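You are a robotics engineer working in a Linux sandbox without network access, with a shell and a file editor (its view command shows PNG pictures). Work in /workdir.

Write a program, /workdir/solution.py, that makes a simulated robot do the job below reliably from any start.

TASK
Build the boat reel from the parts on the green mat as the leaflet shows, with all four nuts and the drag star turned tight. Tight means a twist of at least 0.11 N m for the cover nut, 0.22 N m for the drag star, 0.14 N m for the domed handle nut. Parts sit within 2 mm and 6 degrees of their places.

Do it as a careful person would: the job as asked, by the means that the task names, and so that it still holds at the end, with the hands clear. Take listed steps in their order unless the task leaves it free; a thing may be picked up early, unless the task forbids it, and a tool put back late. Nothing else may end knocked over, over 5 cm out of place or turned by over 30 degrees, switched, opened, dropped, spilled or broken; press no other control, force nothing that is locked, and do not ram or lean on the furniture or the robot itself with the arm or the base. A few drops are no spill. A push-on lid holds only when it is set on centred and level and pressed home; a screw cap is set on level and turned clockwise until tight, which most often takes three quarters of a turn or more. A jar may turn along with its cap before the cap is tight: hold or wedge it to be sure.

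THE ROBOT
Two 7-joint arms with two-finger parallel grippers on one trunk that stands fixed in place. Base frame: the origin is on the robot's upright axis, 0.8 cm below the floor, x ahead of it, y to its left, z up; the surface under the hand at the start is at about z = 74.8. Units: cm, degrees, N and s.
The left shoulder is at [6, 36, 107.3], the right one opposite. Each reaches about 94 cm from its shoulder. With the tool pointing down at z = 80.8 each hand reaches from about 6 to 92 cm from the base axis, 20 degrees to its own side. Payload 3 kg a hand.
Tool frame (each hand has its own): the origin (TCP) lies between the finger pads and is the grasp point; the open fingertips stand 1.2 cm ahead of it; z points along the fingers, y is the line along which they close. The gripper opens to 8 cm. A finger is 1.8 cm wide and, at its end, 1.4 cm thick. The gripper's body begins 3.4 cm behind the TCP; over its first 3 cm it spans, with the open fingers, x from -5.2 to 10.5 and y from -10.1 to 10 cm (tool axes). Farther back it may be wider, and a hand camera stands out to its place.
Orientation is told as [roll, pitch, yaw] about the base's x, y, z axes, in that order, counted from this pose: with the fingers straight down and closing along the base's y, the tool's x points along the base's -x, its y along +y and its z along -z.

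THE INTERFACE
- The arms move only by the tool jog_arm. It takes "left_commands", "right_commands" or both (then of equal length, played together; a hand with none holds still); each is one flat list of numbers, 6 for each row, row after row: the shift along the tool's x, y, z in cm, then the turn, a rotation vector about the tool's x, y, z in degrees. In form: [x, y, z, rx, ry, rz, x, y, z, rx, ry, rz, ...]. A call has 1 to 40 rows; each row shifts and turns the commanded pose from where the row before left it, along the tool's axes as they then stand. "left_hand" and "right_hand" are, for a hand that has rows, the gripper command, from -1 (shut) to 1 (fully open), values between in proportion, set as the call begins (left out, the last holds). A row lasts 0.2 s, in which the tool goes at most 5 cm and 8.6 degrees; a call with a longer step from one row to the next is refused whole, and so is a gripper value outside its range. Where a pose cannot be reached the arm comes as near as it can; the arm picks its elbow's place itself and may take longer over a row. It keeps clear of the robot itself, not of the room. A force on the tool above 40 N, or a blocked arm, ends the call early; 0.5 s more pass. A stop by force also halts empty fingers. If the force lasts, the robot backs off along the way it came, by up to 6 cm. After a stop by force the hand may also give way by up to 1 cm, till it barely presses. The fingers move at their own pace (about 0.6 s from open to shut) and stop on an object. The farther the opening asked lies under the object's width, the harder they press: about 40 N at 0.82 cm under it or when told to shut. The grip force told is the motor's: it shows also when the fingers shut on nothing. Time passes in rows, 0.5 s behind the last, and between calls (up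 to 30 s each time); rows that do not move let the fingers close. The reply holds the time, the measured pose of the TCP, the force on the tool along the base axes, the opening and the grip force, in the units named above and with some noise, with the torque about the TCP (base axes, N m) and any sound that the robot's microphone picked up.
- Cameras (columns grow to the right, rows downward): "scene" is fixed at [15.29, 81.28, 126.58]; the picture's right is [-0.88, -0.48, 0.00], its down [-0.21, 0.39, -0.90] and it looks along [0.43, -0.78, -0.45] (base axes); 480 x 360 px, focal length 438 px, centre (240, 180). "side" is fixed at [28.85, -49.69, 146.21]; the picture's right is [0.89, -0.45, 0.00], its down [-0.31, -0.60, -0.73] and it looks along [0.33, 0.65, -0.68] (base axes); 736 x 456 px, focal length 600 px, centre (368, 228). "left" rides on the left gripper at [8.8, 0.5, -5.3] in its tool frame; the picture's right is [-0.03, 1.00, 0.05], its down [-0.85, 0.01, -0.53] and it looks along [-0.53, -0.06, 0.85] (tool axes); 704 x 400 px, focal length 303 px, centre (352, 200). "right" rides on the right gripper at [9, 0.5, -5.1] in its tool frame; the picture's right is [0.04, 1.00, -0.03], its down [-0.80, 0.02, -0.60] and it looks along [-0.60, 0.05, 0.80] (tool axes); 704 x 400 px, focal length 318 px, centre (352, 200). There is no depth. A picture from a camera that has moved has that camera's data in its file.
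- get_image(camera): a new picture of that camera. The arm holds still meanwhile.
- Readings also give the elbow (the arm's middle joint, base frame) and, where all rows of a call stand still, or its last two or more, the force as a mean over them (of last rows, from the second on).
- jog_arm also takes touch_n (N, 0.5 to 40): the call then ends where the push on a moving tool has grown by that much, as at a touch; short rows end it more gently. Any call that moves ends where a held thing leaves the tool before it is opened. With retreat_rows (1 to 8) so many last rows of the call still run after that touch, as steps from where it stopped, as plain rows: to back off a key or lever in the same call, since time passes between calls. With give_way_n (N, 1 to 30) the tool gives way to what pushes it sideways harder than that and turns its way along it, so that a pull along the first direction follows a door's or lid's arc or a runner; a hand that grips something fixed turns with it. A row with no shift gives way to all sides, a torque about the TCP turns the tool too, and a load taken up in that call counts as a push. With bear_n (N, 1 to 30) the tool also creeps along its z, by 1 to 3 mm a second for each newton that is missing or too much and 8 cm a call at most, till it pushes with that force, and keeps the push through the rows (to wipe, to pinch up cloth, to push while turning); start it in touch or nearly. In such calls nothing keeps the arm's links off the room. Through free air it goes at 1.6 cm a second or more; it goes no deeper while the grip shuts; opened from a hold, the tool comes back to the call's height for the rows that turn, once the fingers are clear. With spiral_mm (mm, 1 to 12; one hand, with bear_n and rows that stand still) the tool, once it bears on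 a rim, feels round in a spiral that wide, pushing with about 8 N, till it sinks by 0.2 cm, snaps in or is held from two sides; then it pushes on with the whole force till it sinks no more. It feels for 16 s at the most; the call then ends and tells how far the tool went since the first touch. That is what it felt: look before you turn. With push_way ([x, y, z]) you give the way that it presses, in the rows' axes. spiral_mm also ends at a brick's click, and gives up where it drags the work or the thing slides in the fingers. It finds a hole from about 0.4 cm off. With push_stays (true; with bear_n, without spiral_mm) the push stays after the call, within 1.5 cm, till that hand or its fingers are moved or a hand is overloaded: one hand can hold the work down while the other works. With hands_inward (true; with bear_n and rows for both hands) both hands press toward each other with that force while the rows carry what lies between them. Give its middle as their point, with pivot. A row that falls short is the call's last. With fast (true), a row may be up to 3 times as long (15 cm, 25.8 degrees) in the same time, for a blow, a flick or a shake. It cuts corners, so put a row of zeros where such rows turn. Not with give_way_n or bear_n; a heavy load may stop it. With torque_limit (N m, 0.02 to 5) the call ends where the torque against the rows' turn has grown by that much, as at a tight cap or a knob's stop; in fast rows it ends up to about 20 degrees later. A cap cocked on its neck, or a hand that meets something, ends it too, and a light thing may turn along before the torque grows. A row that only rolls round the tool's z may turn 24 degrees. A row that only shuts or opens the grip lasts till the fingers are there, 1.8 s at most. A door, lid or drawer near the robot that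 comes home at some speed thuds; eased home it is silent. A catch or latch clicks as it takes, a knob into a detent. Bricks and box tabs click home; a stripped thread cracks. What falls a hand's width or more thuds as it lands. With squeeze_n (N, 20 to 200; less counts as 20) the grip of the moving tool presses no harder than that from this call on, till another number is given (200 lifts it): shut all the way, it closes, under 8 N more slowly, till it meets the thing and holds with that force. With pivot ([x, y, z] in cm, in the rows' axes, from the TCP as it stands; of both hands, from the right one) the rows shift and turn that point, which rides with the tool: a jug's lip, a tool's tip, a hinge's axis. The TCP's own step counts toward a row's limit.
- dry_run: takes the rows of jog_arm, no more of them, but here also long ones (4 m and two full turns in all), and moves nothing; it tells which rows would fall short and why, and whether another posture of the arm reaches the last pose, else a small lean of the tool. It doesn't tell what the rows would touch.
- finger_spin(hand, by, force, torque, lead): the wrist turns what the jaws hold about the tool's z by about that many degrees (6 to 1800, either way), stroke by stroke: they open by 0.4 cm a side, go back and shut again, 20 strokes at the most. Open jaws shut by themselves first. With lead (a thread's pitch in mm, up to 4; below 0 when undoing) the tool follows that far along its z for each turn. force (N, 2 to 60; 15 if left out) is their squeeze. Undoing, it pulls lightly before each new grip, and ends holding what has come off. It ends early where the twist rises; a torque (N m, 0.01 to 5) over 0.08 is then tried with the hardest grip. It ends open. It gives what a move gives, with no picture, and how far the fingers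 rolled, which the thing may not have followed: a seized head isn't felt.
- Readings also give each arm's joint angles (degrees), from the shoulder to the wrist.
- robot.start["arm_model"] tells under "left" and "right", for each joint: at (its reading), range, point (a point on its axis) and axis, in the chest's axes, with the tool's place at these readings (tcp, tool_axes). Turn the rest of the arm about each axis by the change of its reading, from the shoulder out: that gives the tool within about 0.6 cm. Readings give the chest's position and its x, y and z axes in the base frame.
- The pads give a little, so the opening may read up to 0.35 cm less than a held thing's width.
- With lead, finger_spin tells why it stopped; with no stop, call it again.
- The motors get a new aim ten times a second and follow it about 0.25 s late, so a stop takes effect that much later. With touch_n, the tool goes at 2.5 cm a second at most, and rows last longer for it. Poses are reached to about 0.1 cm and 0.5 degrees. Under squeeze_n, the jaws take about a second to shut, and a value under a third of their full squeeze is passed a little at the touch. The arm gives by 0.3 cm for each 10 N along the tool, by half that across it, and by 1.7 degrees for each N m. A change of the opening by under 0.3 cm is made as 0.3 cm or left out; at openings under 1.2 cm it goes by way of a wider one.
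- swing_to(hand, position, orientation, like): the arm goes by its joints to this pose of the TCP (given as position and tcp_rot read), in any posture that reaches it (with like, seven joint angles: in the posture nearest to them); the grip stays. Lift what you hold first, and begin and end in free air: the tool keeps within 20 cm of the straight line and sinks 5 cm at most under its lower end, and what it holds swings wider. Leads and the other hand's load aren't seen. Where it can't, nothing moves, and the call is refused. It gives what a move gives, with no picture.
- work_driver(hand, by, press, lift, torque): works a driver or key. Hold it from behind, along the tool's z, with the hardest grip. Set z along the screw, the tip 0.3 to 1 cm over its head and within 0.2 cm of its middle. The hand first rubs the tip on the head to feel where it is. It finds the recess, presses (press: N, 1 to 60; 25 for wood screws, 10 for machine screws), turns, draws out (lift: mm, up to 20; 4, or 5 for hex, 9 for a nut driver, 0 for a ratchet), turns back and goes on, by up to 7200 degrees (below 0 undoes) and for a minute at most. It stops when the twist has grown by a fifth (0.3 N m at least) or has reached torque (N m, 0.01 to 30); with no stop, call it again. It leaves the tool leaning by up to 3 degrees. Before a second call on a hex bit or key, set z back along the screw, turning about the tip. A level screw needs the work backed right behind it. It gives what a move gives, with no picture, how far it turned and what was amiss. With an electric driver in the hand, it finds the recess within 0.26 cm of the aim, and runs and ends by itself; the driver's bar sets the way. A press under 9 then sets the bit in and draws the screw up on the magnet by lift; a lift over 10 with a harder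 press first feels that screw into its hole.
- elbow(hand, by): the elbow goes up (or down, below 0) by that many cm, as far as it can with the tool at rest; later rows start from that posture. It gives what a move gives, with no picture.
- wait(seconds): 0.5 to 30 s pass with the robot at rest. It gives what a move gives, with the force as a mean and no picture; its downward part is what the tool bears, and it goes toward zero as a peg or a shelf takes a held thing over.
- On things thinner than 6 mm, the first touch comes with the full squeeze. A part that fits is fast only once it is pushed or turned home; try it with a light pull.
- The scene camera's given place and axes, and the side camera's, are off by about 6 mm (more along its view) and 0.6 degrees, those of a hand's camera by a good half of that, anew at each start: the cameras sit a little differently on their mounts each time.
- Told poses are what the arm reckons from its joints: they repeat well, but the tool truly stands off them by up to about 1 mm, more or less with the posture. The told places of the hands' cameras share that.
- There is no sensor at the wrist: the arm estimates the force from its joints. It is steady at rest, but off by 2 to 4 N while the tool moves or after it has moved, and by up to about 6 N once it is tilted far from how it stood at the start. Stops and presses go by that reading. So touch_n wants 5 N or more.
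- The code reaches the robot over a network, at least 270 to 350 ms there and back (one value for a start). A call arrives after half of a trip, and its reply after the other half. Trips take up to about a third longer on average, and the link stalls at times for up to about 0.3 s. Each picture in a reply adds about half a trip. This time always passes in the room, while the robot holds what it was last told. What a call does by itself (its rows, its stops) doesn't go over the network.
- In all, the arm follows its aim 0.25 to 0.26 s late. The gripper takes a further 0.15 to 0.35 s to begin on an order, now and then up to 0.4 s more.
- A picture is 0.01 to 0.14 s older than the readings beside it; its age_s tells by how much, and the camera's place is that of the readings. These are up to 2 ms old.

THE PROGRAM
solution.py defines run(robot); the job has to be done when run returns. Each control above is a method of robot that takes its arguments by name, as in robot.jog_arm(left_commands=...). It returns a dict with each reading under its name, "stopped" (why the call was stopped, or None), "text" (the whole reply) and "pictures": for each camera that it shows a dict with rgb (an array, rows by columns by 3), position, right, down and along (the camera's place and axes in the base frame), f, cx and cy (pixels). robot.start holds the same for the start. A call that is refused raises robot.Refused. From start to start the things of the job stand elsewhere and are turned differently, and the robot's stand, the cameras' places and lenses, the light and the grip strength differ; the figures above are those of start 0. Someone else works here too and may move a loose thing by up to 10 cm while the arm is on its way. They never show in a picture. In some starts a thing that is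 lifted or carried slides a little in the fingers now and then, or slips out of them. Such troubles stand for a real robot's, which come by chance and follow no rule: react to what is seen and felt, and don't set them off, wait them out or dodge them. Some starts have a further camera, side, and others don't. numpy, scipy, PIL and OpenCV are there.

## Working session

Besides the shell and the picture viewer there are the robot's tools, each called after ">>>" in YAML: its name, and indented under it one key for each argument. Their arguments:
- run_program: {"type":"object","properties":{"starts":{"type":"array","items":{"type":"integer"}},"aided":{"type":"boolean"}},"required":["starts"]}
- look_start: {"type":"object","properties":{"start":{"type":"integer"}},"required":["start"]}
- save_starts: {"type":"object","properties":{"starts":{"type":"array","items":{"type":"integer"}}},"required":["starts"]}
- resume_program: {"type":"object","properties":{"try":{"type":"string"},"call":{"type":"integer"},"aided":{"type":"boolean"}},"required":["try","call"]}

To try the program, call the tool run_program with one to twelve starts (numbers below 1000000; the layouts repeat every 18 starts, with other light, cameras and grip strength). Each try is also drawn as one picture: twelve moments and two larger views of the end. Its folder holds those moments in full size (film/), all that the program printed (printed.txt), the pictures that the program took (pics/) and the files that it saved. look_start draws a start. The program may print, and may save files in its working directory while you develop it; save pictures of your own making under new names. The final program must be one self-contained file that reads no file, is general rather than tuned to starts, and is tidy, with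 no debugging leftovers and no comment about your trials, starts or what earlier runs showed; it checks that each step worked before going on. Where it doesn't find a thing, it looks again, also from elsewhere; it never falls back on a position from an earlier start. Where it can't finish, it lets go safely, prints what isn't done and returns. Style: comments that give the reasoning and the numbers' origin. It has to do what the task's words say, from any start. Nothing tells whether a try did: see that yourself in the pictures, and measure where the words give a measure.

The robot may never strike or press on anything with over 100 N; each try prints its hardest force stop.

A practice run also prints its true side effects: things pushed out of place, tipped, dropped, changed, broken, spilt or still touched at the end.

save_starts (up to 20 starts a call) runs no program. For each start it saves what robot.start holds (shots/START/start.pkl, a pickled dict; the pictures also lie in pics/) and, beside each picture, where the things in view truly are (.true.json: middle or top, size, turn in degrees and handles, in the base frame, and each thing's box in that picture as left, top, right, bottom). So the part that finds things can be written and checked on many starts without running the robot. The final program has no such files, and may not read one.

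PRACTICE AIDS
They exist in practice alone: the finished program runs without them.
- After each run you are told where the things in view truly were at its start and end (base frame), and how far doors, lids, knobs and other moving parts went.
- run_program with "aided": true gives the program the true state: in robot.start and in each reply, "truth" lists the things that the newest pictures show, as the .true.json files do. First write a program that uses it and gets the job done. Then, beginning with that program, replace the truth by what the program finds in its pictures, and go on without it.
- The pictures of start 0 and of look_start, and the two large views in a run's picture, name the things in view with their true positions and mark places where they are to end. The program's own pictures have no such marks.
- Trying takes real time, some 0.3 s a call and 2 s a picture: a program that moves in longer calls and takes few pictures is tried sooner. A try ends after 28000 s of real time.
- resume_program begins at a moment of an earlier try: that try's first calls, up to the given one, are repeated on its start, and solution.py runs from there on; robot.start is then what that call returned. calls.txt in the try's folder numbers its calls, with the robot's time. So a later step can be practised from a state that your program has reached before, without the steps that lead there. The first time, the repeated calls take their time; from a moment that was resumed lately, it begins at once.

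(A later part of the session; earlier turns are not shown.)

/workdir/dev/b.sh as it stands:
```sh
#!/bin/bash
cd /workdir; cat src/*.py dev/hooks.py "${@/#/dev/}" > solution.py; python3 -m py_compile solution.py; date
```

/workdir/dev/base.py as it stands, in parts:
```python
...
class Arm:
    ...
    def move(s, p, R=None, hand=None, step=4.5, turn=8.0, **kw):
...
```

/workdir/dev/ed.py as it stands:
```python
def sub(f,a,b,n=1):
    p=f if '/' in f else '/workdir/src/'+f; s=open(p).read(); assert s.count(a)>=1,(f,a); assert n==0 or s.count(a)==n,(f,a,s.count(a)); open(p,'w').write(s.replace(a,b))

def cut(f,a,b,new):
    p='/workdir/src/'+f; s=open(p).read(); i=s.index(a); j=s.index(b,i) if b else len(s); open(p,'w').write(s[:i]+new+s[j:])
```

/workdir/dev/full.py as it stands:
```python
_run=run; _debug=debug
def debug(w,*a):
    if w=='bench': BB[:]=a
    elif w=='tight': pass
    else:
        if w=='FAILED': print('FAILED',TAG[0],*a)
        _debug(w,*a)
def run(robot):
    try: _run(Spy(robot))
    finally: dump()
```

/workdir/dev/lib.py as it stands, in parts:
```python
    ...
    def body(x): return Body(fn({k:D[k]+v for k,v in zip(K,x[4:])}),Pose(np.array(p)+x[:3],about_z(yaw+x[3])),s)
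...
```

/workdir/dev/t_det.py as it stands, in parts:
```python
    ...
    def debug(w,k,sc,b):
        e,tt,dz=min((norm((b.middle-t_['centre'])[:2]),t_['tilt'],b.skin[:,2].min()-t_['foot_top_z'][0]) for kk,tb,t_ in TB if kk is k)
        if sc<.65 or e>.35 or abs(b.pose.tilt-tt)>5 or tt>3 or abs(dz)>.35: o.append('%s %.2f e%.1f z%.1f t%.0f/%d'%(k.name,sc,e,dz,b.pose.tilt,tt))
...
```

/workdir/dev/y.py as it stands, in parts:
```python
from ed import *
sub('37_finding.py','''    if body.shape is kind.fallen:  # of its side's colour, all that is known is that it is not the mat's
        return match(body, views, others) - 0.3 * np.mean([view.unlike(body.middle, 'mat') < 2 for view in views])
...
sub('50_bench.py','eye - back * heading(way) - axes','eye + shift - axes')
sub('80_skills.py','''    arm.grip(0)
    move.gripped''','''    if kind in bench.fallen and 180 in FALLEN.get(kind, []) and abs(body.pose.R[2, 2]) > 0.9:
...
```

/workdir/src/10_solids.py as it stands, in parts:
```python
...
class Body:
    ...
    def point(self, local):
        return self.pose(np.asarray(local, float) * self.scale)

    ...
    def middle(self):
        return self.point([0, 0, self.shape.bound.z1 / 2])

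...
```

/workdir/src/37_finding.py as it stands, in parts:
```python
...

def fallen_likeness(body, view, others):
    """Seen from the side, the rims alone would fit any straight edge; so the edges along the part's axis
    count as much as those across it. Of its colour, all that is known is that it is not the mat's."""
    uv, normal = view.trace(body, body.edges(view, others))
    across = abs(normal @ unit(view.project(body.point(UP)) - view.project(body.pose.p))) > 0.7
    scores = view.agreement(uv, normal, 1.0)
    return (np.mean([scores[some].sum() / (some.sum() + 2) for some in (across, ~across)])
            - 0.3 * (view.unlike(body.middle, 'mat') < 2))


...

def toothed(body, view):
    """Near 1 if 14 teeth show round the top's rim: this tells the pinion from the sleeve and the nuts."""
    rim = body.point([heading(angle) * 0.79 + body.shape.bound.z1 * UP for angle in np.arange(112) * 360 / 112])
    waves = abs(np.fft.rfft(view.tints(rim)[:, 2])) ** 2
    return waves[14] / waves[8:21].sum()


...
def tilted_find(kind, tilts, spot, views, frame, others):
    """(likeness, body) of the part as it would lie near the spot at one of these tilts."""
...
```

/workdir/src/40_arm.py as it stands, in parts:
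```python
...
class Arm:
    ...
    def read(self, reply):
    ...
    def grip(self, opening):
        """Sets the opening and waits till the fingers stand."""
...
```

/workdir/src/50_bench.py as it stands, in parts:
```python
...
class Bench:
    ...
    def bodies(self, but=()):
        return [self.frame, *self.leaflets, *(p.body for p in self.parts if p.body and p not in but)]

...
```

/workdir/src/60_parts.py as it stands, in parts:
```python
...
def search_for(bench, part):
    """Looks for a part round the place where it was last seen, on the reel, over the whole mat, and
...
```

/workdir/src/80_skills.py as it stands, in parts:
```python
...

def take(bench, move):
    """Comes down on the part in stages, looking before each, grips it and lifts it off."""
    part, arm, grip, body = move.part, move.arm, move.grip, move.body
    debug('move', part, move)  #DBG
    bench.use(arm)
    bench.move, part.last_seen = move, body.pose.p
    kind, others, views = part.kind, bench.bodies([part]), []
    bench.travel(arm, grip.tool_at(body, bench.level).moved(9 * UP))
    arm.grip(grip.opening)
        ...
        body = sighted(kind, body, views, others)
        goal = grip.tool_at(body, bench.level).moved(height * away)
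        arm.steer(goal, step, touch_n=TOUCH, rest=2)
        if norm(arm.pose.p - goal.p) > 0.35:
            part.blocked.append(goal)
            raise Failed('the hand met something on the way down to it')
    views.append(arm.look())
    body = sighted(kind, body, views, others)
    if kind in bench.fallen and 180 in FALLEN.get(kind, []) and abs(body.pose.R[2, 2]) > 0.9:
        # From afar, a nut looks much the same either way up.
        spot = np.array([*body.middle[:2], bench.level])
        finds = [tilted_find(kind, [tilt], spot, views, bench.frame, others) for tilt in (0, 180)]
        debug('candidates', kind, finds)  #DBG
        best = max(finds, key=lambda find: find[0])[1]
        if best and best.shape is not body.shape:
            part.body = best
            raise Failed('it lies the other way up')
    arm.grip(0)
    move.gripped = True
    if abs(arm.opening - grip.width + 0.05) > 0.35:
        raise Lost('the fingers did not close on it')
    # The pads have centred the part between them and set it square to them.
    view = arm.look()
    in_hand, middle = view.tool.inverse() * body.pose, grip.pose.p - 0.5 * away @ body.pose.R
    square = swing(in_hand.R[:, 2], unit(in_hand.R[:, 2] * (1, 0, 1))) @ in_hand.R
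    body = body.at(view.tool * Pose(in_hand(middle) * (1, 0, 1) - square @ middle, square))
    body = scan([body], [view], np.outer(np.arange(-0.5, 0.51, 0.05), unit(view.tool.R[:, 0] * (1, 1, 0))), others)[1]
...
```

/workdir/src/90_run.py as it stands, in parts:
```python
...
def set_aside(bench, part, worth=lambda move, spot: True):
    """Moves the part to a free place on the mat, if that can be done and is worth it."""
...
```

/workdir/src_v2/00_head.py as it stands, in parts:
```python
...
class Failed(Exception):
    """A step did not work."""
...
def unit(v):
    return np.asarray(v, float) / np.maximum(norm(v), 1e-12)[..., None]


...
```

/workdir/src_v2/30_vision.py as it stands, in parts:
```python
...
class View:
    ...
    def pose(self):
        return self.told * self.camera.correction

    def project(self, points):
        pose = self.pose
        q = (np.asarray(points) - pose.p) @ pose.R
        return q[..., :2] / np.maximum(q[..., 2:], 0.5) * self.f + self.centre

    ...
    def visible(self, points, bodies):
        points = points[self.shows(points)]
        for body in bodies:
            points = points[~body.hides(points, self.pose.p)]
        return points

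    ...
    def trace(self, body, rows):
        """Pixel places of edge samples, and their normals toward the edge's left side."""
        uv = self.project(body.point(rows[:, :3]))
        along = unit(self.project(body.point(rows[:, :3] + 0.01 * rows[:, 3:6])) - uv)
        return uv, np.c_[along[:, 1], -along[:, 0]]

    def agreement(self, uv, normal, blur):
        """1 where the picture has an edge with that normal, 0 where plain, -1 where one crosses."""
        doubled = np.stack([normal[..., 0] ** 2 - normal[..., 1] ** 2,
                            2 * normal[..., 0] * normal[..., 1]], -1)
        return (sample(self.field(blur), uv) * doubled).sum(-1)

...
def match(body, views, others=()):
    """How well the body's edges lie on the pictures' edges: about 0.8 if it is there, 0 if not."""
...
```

```bash
cd /workdir; cat src/85_screwing.py src/90_run.py; cat dev/ck.py dev/ed.py dev/d.sh dev/show.py dev/sheet.py; sed -n 1,80p dev/lib.py
```

```text
# ---------------------------------------------------------------- screwing

class Screwing:
    """Turns a part down its thread in strokes of the wrist. Angles count clockwise from where a stroke begins."""

    def __init__(self, move, frame):
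        self.move, self.part, self.arm = move, move.part, move.arm
        self.grasp = self.arm.load.pose.inverse()
        # A millimetre below the touch, the arm bears on the thread's start with about 3 N.
        self.foot = Pose((self.arm.pose * self.arm.load.pose).p - 0.1 * UP, frame.pose.R @ about_z(move.yaw))
        self.length = (self.part.thread.start - self.part.seat[2]) / self.part.thread.pitch * 360
        self.angle = self.turned = 0.0

    def arc(self, end, lead=0.0, step=22):
        """Tool poses from the present angle to another, sinking by lead for each turn."""
        # A row may turn 24 degrees if it only rolls the tool, else 8.6.
        rolls = norm(self.grasp.p[:2]) + norm(self.grasp.R[:2, 2]) < 1e-6
        poses = [self.foot * Pose((self.angle - angle) / 360 * lead * UP, about_z(-angle)) * self.grasp
                 for angle in spaced(self.angle, end, step if rolls else min(step, 8))]
        return [self.arm.aim, *self.arm.between(self.arm.aim, poses[0]), *poses[1:]]  # the fingers move in the first row

    def stroke(self, end, step=22, **options):
        """Grips the part and turns it till the stroke ends or is stopped."""
        lead, before = self.part.thread.pitch * (self.turned < self.length), self.arm.pose.R
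        self.arm.follow(self.arc(end, lead, step), opening=0, **options)
        by = wrap(-azimuth((self.arm.pose.R @ before.T)[:, 0]) - 140) + 140
        self.angle, self.turned = self.angle + by, self.turned + by
        self.foot.p[2] -= lead * by / 360
        debug('  stroke', round(by), round(self.turned), options, 'w %.2f' % self.arm.opening)  #DBG

    def takes(self):
        """Turns the part one stroke and tries it with a light pull; if it comes away, turns back with it."""
        self.stroke(self.move.stroke)
        self.arm.check_load()
        low = self.arm.pose.p[2]
        if not self.arm.shift(0.6 * UP, 0.1, touch_n=TOUCH) and self.arm.pose.p[2] < low + 0.2:
            return True
        self.foot.p[2] += 0.6
        self.arm.follow(self.arc(0))
        return False

    def go_back(self):
        """Lets go and turns back as far as the part's shape allows."""
        grip, kind = self.move.grip, self.part.kind
        if self.arm.opening < 0.8:
            raise Lost('it is no longer between the fingers')
        # While it held the part, the hand was drawn onto the thread's axis along its closing line.
        across = self.arm.pose.R[:, 1]
        self.foot.p += 0.7 * across * (((self.arm.pose * self.grasp.inverse()).p - self.foot.p) @ across)
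        self.arm.load, self.grasp = None, grip.pose
        back = (self.angle + 5) % kind.period - 5 if kind.period else 0.0
        self.arm.follow(self.arc(back), opening=2 * (kind.radius + norm(grip.hold.at)) + 0.7)
        self.angle = back

    def stalls(self, twist):
        """Whether three slow tries to turn on are all stopped by that twist; a single stop may be noise."""
        if self.angle > self.move.stroke - 30:
            self.go_back()
        end = self.angle + 30
        for _ in range(3):
            self.stroke(end, 1.5, torque_limit=twist)
            if self.arm.opening < self.move.grip.width - 0.8:  # the star stood fast, and a pad went off its arm
                break
            if self.angle > end - 3:
                return False
        return True

    def tighten(self):
        """Runs the part down till it stalls. A stop by torque swings the wrist back, which loosens
        the part a little, so a plain turn comes last."""
        end, twist = self.move.stroke, self.part.thread.torque
        while self.turned < self.length + 2000:
            self.go_back()
            if self.part.kind is STAR:  # its twist grows by 0.02 N m a degree
                self.stroke(end, torque_limit=1.2 * twist)
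                if self.angle < end - 3 and self.stalls(1.1 * twist):
                    self.stroke(self.angle + (9 if self.arm.opening > self.move.grip.width - 0.8 else 2), 1.5)
                    return
            else:  # on a round nut the pads slip at 0.15 to 0.3 N m, by the grip's strength: tight, and harmless
                self.stroke(end)
                if self.turned > self.length + 360 and self.stalls(1.1 * twist):
                    self.go_back()
                    self.stroke(min(end, 110))
                    return
        raise Hopeless('it turns on without getting tight')


def screw_on(bench, move):
    """Starts the held part on its thread and turns it tight."""
    part = move.part
    for _ in range(4):
        frame = insert(bench, move)
        screwing = Screwing(move, frame)
        if screwing.takes():
            break
    else:
        raise Failed('its thread does not take')
    part.body = part.seated(bench.frame, move.yaw)
    screwing.tighten()
    part.body = part.seated(bench.frame, move.yaw - screwing.angle)
    let_go(move)
    try:
        check_place(bench, move, frame)
    except Failed as error:
        raise Hopeless('it is fast on its thread short of its seat') from error


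# ---------------------------------------------------------------- the job

AWKWARD = 16  # a plain move costs up to about 12


def set_aside(bench, part, worth=lambda move, spot: True):
    """Moves the part to a free place on the mat, if that can be done and is worth it."""
    for spot in free_spots(bench, part):
        move = plan(bench, part, spot)
        if move and worth(move, spot):
            take(bench, move)
            put_down(bench, move)
            return


def make_room(bench, part):
    """Takes off what lies on the part, sets it up if it has fallen over, and moves it if it stands
    where it will be hard to take."""
    if part.body is None:
        search_for(bench, part)
    if part.done:
        return
    upper = in_the_way(bench, part)
    if upper:
        set_aside(bench, upper)
    cost = cost_ahead(bench, part, part.body)

    def easier(move, spot):
        moved = Body(part.kind.shape, Pose(spot, bench.frame.pose.R @ about_z(move.yaw)), part.body.scale)
        return max(move.cost, cost_ahead(bench, part, moved)) + 4 < cost

    if cost > AWKWARD:
        set_aside(bench, part, easier)
    if part.body is None:
        search_for(bench, part)


def mount(bench, part):
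    debug('checkpoint', bench, bench.parts.index(part))  #DBG
    make_room(bench, part)
    if part.done:  # it had slipped from the fingers right into its place
        return
    move = plan(bench, part)
    if move is None:
        part.body, part.last_seen = None, part.body.pose.p
        raise Failed('no hand can get at it')
    take(bench, move)
    (screw_on if part.thread else place)(bench, move)
    part.done = True


def note_loss(bench):
    """Forgets where the part of the move under way is."""
    part = bench.move.part
    if bench.move.gripped:
        bench.fallen.add(part.kind)
    else:
        bench.misses.append(part.body.middle)
    part.last_seen, part.body = (part.body or bench.move.arm).pose.p, None


def tidy_up(bench):
    """After a step that failed: puts down what is held, and lifts the hand clear."""
    move = bench.move
    if move and move.arm.load:
        put_down(bench, move)
    elif move and move.arm is bench.active:
        move.arm.grip(max(move.arm.opening, move.grip.width + LEAVE))
        move.arm.shift(4 * UP, 1.0)
    bench.move = None


def persist(bench, step, *arguments, tries=6):
    """Tries a step several times."""
    for left in reversed(range(tries)):
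        try:
            tidy_up(bench)
            step(bench, *arguments)
            bench.move = None
            return
        except (Failed, bench.robot.Refused) as error:
            debug('FAILED', error)  #DBG
            if isinstance(error, Lost):
                note_loss(bench)
            if isinstance(error, Hopeless) or not left:
                raise Failed(error) from error


def withdraw(bench):
    """Leaves the hands empty and clear of the work."""
    arm = bench.active
    with contextlib.suppress(Failed):
        persist(bench, tidy_up, tries=2)
    if arm.load:  # no better place was found: lower it where it is
        arm.shift((bench.level - arm.pose.p[2]) * UP, 0.4, touch_n=TOUCH)
        let_go(bench.move)
    with contextlib.suppress(Failed):
        persist(bench, Bench.park, arm, tries=2)


def run(robot):
    bench = Bench(robot)
    debug('bench', bench)  #DBG
    try:
        persist(bench, Bench.locate_frame, tries=2)
        persist(bench, take_stock, tries=2)
        for part in bench.parts:  # while the frame is bare, the hand gets nearest to it
            if part.body:
                with contextlib.suppress(Failed):  # it is tried again when the part's turn comes
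                    persist(bench, make_room, part, tries=3)
        for part in bench.parts:
            persist(bench, mount, part)
        print('The reel is built.')
    except Failed as error:
        print(f'Stopped: {error}. Not done:', ', '.join(part.kind.name for part in bench.parts if not part.done))
    if bench.active:
        withdraw(bench)
from show import *
exec(open('/workdir/dev/hooks.py').read())
def say(*a): print(*a)
_d1=debug
def debug(w,*a):
    if w=='found': print('found',a[0].name,'%.2f'%a[1],a[2].middle,'t%d'%a[2].pose.tilt)
    if w=='candidates': _d1(w,*a)
def ck(r,call):
    B=resume(FakeRobot(r[1]%18),r,call)[0]
    if not hasattr(B,'fallen'): B.fallen=set(); B.misses=[]; B.ground.changed=B.ground.green*0
    return B
import lib; lib.debug=debug
def sub(f,a,b,n=1):
    p=f if '/' in f else '/workdir/src/'+f; s=open(p).read(); assert s.count(a)>=1,(f,a); assert n==0 or s.count(a)==n,(f,a,s.count(a)); open(p,'w').write(s.replace(a,b))

def cut(f,a,b,new):
    p='/workdir/src/'+f; s=open(p).read(); i=s.index(a); j=s.index(b,i) if b else len(s); open(p,'w').write(s[:i]+new+s[j:])
#!/bin/bash
# d.sh run start from to [width]
sed -n "/$3/,/$4/{p;/$4/q}" /workdir/runs/$(printf %03d $1)_start$2/dbg.txt | sed 's/  */ /g;s/stopped in row/row/;s/(\(right\|left\) hand)//;s/T \[[^]]*\]//;s/; the commanded pose is now the measured one//;s/, /,/g' | cut -c1-${5:-170}
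from lib import *
import sys
K={k.name:k for k in ALLK}
def crop(v,p,r,size=330):
    c=v.project(p); w=int(2*r*v.f/norm(v.pose.p-p)); im=zoom(v.rgb,int(c[0]-w/2),int(c[1]-w/2),w,w,size/w,.8,False); cv2.putText(im,str(v.id),(2,14),0,.5,(255,0,0),1); return im
def fits(v): return [Body(K[n].shape,Pose(p,R),s) for w,n,p,R,s in v.log.get('fit',[]) if w!='found']
def frame_of(S,v): f=S['arms'][v.log['arm']]['frame']; return Body(FRAME,Pose(*f[:2]),f[2])
if __name__=='__main__':
    V,S=runviews(eval(sys.argv[1])); ids=eval(sys.argv[2])
    if len(sys.argv)>3: a=eval(sys.argv[3]); sv('a',[crop(V[i],frame_of(S,V[i]).point(a[:3]),a[3]) for i in ids],4)
    else: sv('a',[draw(V[i],fits(V[i])[-1:],330) if fits(V[i]) else crop(V[i],V[i].tool.p,4) for i in ids],4)
from lib import *
import sys
def sheet(r,pick,name='a',cols=6,k=.66):
    V,S=runviews(r); ims=[]
    for v in V:
        if pick(v):
            im=cv2.resize(v.rgb[:,132:572],None,fx=k,fy=k,interpolation=cv2.INTER_AREA); im=(255*(im/255.)**.8).astype('u1'); cv2.putText(im,f'{v.id} {v.tag}',(2,14),0,.5,(255,0,0),1); ims.append(im)
    sv(name,ims,cols)
if __name__=='__main__':
    sheet(eval(sys.argv[1]),eval('lambda v:'+sys.argv[2]),**eval('dict('+(sys.argv[3] if len(sys.argv)>3 else '')+')'))
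import glob,sys
for f in sorted(glob.glob('/workdir/src/*.py')): exec(compile(open(f).read(),f,'exec'))
from vw import sv,zoom,load
def mkviews(L,cams=None):
    cams={} if cams is None else cams
    out=[]
    for p in L:
        if p['arm'] not in cams: cams[p['arm']]=Camera(Pose(p['p'],p['R']).inverse()*told_pose(p))
        out.append(View(p,cams[p['arm']],p['w']))
    return out,cams
def draw(view,bodies,size=500,pad=12,g=0.8,others=()):
    rows=[(b,b.edges(view,[o for o in bodies if o is not b]+list(others))) for b in bodies]
    uv=np.vstack([view.trace(b,r)[0] for b,r in rows])
    if not len(uv): return np.zeros((size,size,3),'u1')
    lo,hi=uv.min(0)-pad,uv.max(0)+pad; w=int(max(hi-lo)); c=((lo+hi-w)/2).astype(int); s=size/w
    im=zoom(view.rgb,c[0],c[1],w,w,s,g,False)
    for q in (uv-c+.5)*s-.5: cv2.circle(im,tuple(np.rint(q*4).astype(int)),5,(255,0,60),-1,cv2.LINE_AA,2)
    return im
def adjust_shape(scene, spread, reaches=(3,2.5,2,1.5,1.5,1.5)):
    spread = np.asarray(spread, float); x=np.zeros(len(spread))
    def allrows(v,b): return np.vstack([e for s in b.shape for e in s.edges(b.local(v.pose.p))])
    for reach in reaches:
        found=[]
        for v,b,others in scene(x):
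            rows=allrows(v,b); P=b.point(rows[:,:3]); m=v.shows(P)
            for o in (b,*others): m&=~o.hides(P,v.pose.p)
            uv,n=v.trace(b,rows[m]); found.append((m,n,*v.nearest_edges(uv,n,rows[m,6],reach),rows))
        def across(y):
            o=[]
            for (v,b,_),f in zip(scene(y),found):
                r=allrows(v,b); r=r if len(r)==len(f[0]) else f[4]
                o.append((v.project(b.point(r[f[0],:3]))*f[1]).sum(1))
            return np.concatenate(o)
        here=across(x); J=np.array([(across(x+1e-5*e)-here)/1e-5 for e in np.eye(len(x))]).T
        off=np.concatenate([f[2] for f in found]); st=np.concatenate([f[3] for f in found]); step=np.zeros(len(x))
        for width in np.geomspace(reach,max(.4,reach/5),6):
            w=st/(1+((off-J@step)/width)**2)**2/.25; N=J.T@(J*w[:,None])+np.diag(spread**-2.)
            step=np.linalg.solve(N,J.T@(w*off)-x/spread**2)
        x=x+step
    return x,np.linalg.inv(N)
def measure(name,fn,D,p,yaw,s,views,sp=.1,freez=1e-4):
    K=list(D)
    def body(x): return Body(fn({k:D[k]+v for k,v in zip(K,x[4:])}),Pose(np.array(p)+x[:3],about_z(yaw+x[3])),s)
    b=body(np.zeros(4+len(K))); views=[v for v in views if len(b.edges(v))>15]
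    x,C=adjust_shape(lambda x:(lambda b:[(v,b,()) for v in views])(body(x)),[1,1,freez,3]+[2 if k.startswith('a_') else sp for k in K])
    b=body(x); print(name,len(views),b.pose.p,round(b.pose.yaw,2),'match %.2f'%match(b,views),{k:round(float(D[k]+v),3) for k,v in zip(K,x[4:])})
    views.sort(key=lambda v:-len(b.edges(v))/norm(v.pose.p-b.pose.p)**2)
    return b,views
def runviews(r):
    L=load(r); S=load(r,'state.pkl'); V,c=mkviews(L)
    for k in c: e=S['arms'][k]['error']; c[k].correction=Pose(e[:3],turn(e[3:])); vars(c[k]).update(S['arms'][k].get('more',{}))
    for i,(v,p) in enumerate(zip(V,L)): v.tag=p['tag']; v.log=p; v.id=i
    return V,S
TNAME={'bearing':'bearing','spool':'spool','bridge':'gear bridge','ratchet wheel':'ratchet','pinion':'pinion gear','drive gear':'brass drive gear','drag disc':'carbon','pressure plate':'pressure','gear cover':'gear cover','cover nut':'cover nut','spacer sleeve':'sleeve','drag star':'drag star','handle':'twin grip','handle nut':'domed'}
ALLK=[BEARING,SPOOL,BRIDGE,RATCHET,PINION,GEAR,DISC,PLATE,COVER,NUT,SLEEVE,STAR,HANDLE,CAP]
SURVEYS=[(16,s) for s in range(18,27)]+[(9,9),(9,13),(9,2),(9,6)]
class FakeRobot:
    Refused=Exception
    def __init__(s,n):
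        import tr; s.start=tr.start(n)
def bench_of(r):
    V,S=runviews(r); B=Bench(FakeRobot(r[1] if r[1]<36 else r[1]%18))
    for a in B.arms:
        W=[v for v in V if v.log['arm']==a.name]; a.camera=W[0].camera; f=S['arms'][a.name]['frame']; B.frame=a.frame=Body(FRAME,Pose(*f[:2]),f[2]); a.cal=W[1:6]
    return B,V,S
def true_bodies(T,s,dz=.06):
    return [(k,Body(k.shape,Pose([*t['centre'][:2],t['foot_top_z'][0]+dz],about_z(t['yaw']+(90 if k in (BRIDGE,COVER) else 0))),s),t) for k in ALLK for t in T if TNAME[k.name] in t['name']]
import pickle
def logof(r): return pickle.load(open(f"/workdir/runs/{r[0]:03d}_start{r[1]}/log.pkl","rb"))
def pick(r,ids):
    L=pickle.load(open(f'/workdir/runs/{r[0]:03d}_start{r[1]}/log.pkl','rb')); S=load(r,'state.pkl'); L2=[]
    for i in ids: p=dict(L[i]); p['rgb']=cv2.imread(f'/workdir/runs/{r[0]:03d}_start{r[1]}/views/{i}.png'); L2.append(p)
    V,c=mkviews(L2)
    for k in c: e=S['arms'][k]['error']; c[k].correction=Pose(e[:3],turn(e[3:])); vars(c[k]).update(S['arms'][k].get('more',{}))
    for i,v,p in zip(ids,V,L2): v.tag=p['tag']; v.log=p; v.id=i
    return V,S
```

```bash
cd /workdir/dev; cat > /tmp/e.py <<'EOF'
from ed import *
cut('37_finding.py' if 'def fallen_likeness' in open('/workdir/src/37_finding.py').read() else '35_search.py','def fallen_likeness','def toothed','''def side_match(body, view, others):
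    """Seen from the side, the rims alone would fit any straight edge; so here the edges along the part's
    axis count as much as those across it."""
    uv, normal = view.trace(body, body.edges(view, others))
    across = abs(normal @ unit(view.project(body.point(UP)) - view.project(body.pose.p))) > 0.7
    scores = view.agreement(uv, normal, 1.0)
    return np.mean([scores[some].sum() / (some.sum() + 2) for some in (across, ~across)])


def likeness(kind, body, views, others):
    """How well the body's edges and colour fit: about 0.8 where the part is, under 0.4 elsewhere."""
    edges = np.mean([side_match(body, view, others) for view in views]) if body.pose.tilt > 30 else match(body, views, others)
    if body.shape is kind.fallen:  # all that is known of its side's colour is that it is not the mat's
        return edges - 0.3 * np.mean([view.unlike(body.middle, 'mat') < 2 for view in views])
    unlike = np.concatenate([view.unlike(view.visible(body.point(kind.paint), [body, *others]), kind.colour)
                             for view in views])
    off_colour = np.percentile(unlike, 35) if len(unlike) > 5 else 0
    sharpness = 0.7 if kind is RATCHET else 1.0  # its teeth are too fine for the pixels
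    too_steep = max(0, body.pose.tilt - 40) / 50
    return edges / sharpness - np.clip(0.08 * (off_colour - 2.5), 0, 0.5) - too_steep


''')
cut('80_skills.py',"    if kind in bench.fallen and 180 in","    arm.grip(0)\n    move.gripped","""    if kind in bench.fallen and 180 in FALLEN.get(kind, []) and abs(body.pose.R[2, 2]) > 0.9:
        check_way_up(bench, part, body, views)
""")
sub('80_skills.py','def take(bench, move):','''def check_way_up(bench, part, body, views):
    """From afar, a nut looks much the same on its foot and on its head; the close pictures tell."""
    spot, others = np.array([*body.middle[:2], bench.level]), bench.bodies([part])
    on_foot, on_head = (tilted_find(part.kind, [tilt], spot, views, bench.frame, others) for tilt in (0, 180))
    debug('candidates', part.kind, [on_foot, on_head])  #DBG
    faint = 0.12 * (part.kind is NUT)  # its collar hardly shows against its head
    best = on_head[1] if on_head[0] + faint > max(0.55, on_foot[0]) else on_foot[1]
    if best and best.shape is not body.shape:
        part.body = best
        raise Failed('it lies the other way up')


def take(bench, move):''')
cut('90_run.py','def make_room','    upper = in_the_way','''def set_up(bench, part):
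    """Finds the part if its place is not known, and stands it on its foot if it has fallen over."""
    for _ in range(5):  # from its head it goes by way of its side, and it may topple again
        if part.body is None:
            search_for(bench, part)
        if part.body.shape is part.kind.shape:
            return
        set_aside(bench, part)
        if part.body:
            break
    if part.body:
        part.body, part.last_seen = None, part.body.pose.p
    raise Failed('it cannot be set on its foot')


def make_room(bench, part):
    """Sets the part up, takes off what lies on it, and moves it if it stands where it will be hard to take."""
    set_up(bench, part)
    if part.done:
        return
''')
sub('90_run.py','''        set_aside(bench, part, easier)
    if part.body is None:
        search_for(bench, part)
''','''        set_aside(bench, part, easier)
''')
EOF
python3 /tmp/e.py 2>&1 || PYTHONPATH=. python3 /tmp/e.py; cat t_det.py; cat x.py y.py
```

```text
Traceback (most recent call last):
  File "/tmp/e.py", line 1, in <module>
    from ed import *
ModuleNotFoundError: No module named 'ed'
from lib import *
import lib,time,pickle
def stock(r):
    B,V,S=bench_of(r); t=time.time(); o=[]; TB=true_bodies(S['truth'],B.frame.scale)
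    def debug(w,k,sc,b):
        e,tt,dz=min((norm((b.middle-t_['centre'])[:2]),t_['tilt'],b.skin[:,2].min()-t_['foot_top_z'][0]) for kk,tb,t_ in TB if kk is k)
        if sc<.65 or e>.35 or abs(b.pose.tilt-tt)>5 or tt>3 or abs(dz)>.35: o.append('%s %.2f e%.1f z%.1f t%.0f/%d'%(k.name,sc,e,dz,b.pose.tilt,tt))
    lib.debug=debug
    for a in B.arms: balance(a.camera,a.cal,a.frame); B.first_views+=a.cal
    cal=B.arms[0].cal+B.arms[1].cal; B.survey=lambda:[v for v in V[2:] if v not in cal and v.tag=='survey']; F=B.frame
    take_stock(B)
    o.append('MISSING %s'%[p.kind.name for p in B.parts if not p.body]); o.append('leaf %s %ds'%([(F.pose.inverse()(b.pose.p)[0].round(1).item(),round(b.pose.yaw-F.pose.yaw),round(b.shape[0].high[1]-b.shape[0].low[1])) for b in B.leaflets],time.time()-t))
    pickle.dump(dict(g=vars(B.ground),l=[(b.shape[0].low,b.shape[0].high,b.pose.p,b.pose.R) for b in B.leaflets],p=[p.body and (p.body.pose.p,p.body.pose.R) for p in B.parts]),open('/tmp/stock_%d_%d.pkl'%r,'wb'))
    print(r,'; '.join(o),flush=True)
    return B,V,S
def cached(r):
    B,V,S=bench_of(r); D=pickle.load(open('/tmp/stock_%d_%d.pkl'%r,'rb')); B.ground=Ground.__new__(Ground); vars(B.ground).update(D['g'])
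    B.leaflets=[Body(Shape([Block(a,b)]),Pose(p,R)) for a,b,p,R in D['l']]
    for p,d in zip(B.parts,D['p']): p.body=d and Body(p.kind.shape,Pose(*d),B.frame.scale)
    return B,V,S
def each(f):
    from multiprocessing import Pool
    cv2.setNumThreads(1)
    with Pool(2) as p: p.map(f,eval(sys.argv[1]) if len(sys.argv)>1 else SURVEYS,1)
def go(r): stock(r)
if __name__=='__main__': each(go)
from ck import *
B=ck((26,40),337)
def t(r,ids,kind):
    V,S=pick(r,ids); b=fits(V[-1])[0]; f=frame_of(S,V[0]); spot=np.array([*b.middle[:2],f.pose.p[2]])
    print(r,kind.name,['%.2f'%tilted_find(kind,[tl],spot,V,f,[])[0] for tl in (0,180)],end='; ')
t((26,40),[112,113,114],NUT); t((26,36),[83,84,85],PLATE); print()
for s in (37,38,42,46):
    L=logof((26,s))
    for i,p in enumerate(L):
        for w,n,*_ in p.get('fit',[]):
            if w=='gripped' and K[n] in (NUT,CAP,PLATE): t((26,s),[i-3,i-2,i-1],K[n])
from ed import *
sub('37_finding.py','''    if body.shape is kind.fallen:  # of its side's colour, all that is known is that it is not the mat's
        return match(body, views, others) - 0.3 * np.mean([view.unlike(body.middle, 'mat') < 2 for view in views])
''','''    if body.shape is kind.fallen:
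        return np.mean([fallen_likeness(body, view, others) for view in views])
''')
sub('37_finding.py','''def likeness(''','''def fallen_likeness(body, view, others):
    """Seen from the side, the rims alone would fit any straight edge; so the edges along the part's axis
    count as much as those across it. Of its colour, all that is known is that it is not the mat's."""
    uv, normal = view.trace(body, body.edges(view, others))
    across = abs(normal @ unit(view.project(body.point(UP)) - view.project(body.pose.p))) > 0.7
    scores = view.agreement(uv, normal, 1.0)
    return (np.mean([scores[some].sum() / (some.sum() + 2) for some in (across, ~across)])
            - 0.3 * (view.unlike(body.middle, 'mat') < 2))


def likeness(''')
sub('50_bench.py','''        much nearer to the shoulder as the reach demands."""''','''        much nearer to the shoulder, or higher, as the reach and the things on the table demand."""''')
sub('50_bench.py','''        for back, tilt, roll in itertools.product(range(0, 24, 2), (32, 22, 10), rolls):''','''        shifts = [0 * UP] + [far * off for far in range(2, 24, 2) for off in (-heading(way), UP - heading(way) / 2)]
        for shift, tilt, roll in itertools.product(shifts, (32, 22, 10), rolls):''')
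sub('50_bench.py','eye - back * heading(way) - axes','eye + shift - axes')
sub('80_skills.py','''    arm.grip(0)
    move.gripped''','''    if kind in bench.fallen and 180 in FALLEN.get(kind, []) and abs(body.pose.R[2, 2]) > 0.9:
        # From afar, a nut looks much the same either way up.
        spot = np.array([*body.middle[:2], bench.level])
        finds = [tilted_find(kind, [tilt], spot, views, bench.frame, others) for tilt in (0, 180)]
        debug('candidates', kind, finds)  #DBG
        best = max(finds, key=lambda find: find[0])[1]
        if best and best.shape is not body.shape:
            part.body = best
            raise Failed('it lies the other way up')
    arm.grip(0)
    move.gripped''')
```

```bash
cd /workdir; grep -c side_match src/3*.py; dev/b.sh full.py
```

```text
src/30_vision.py:0
src/35_search.py:0
src/37_finding.py:2
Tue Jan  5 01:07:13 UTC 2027
```

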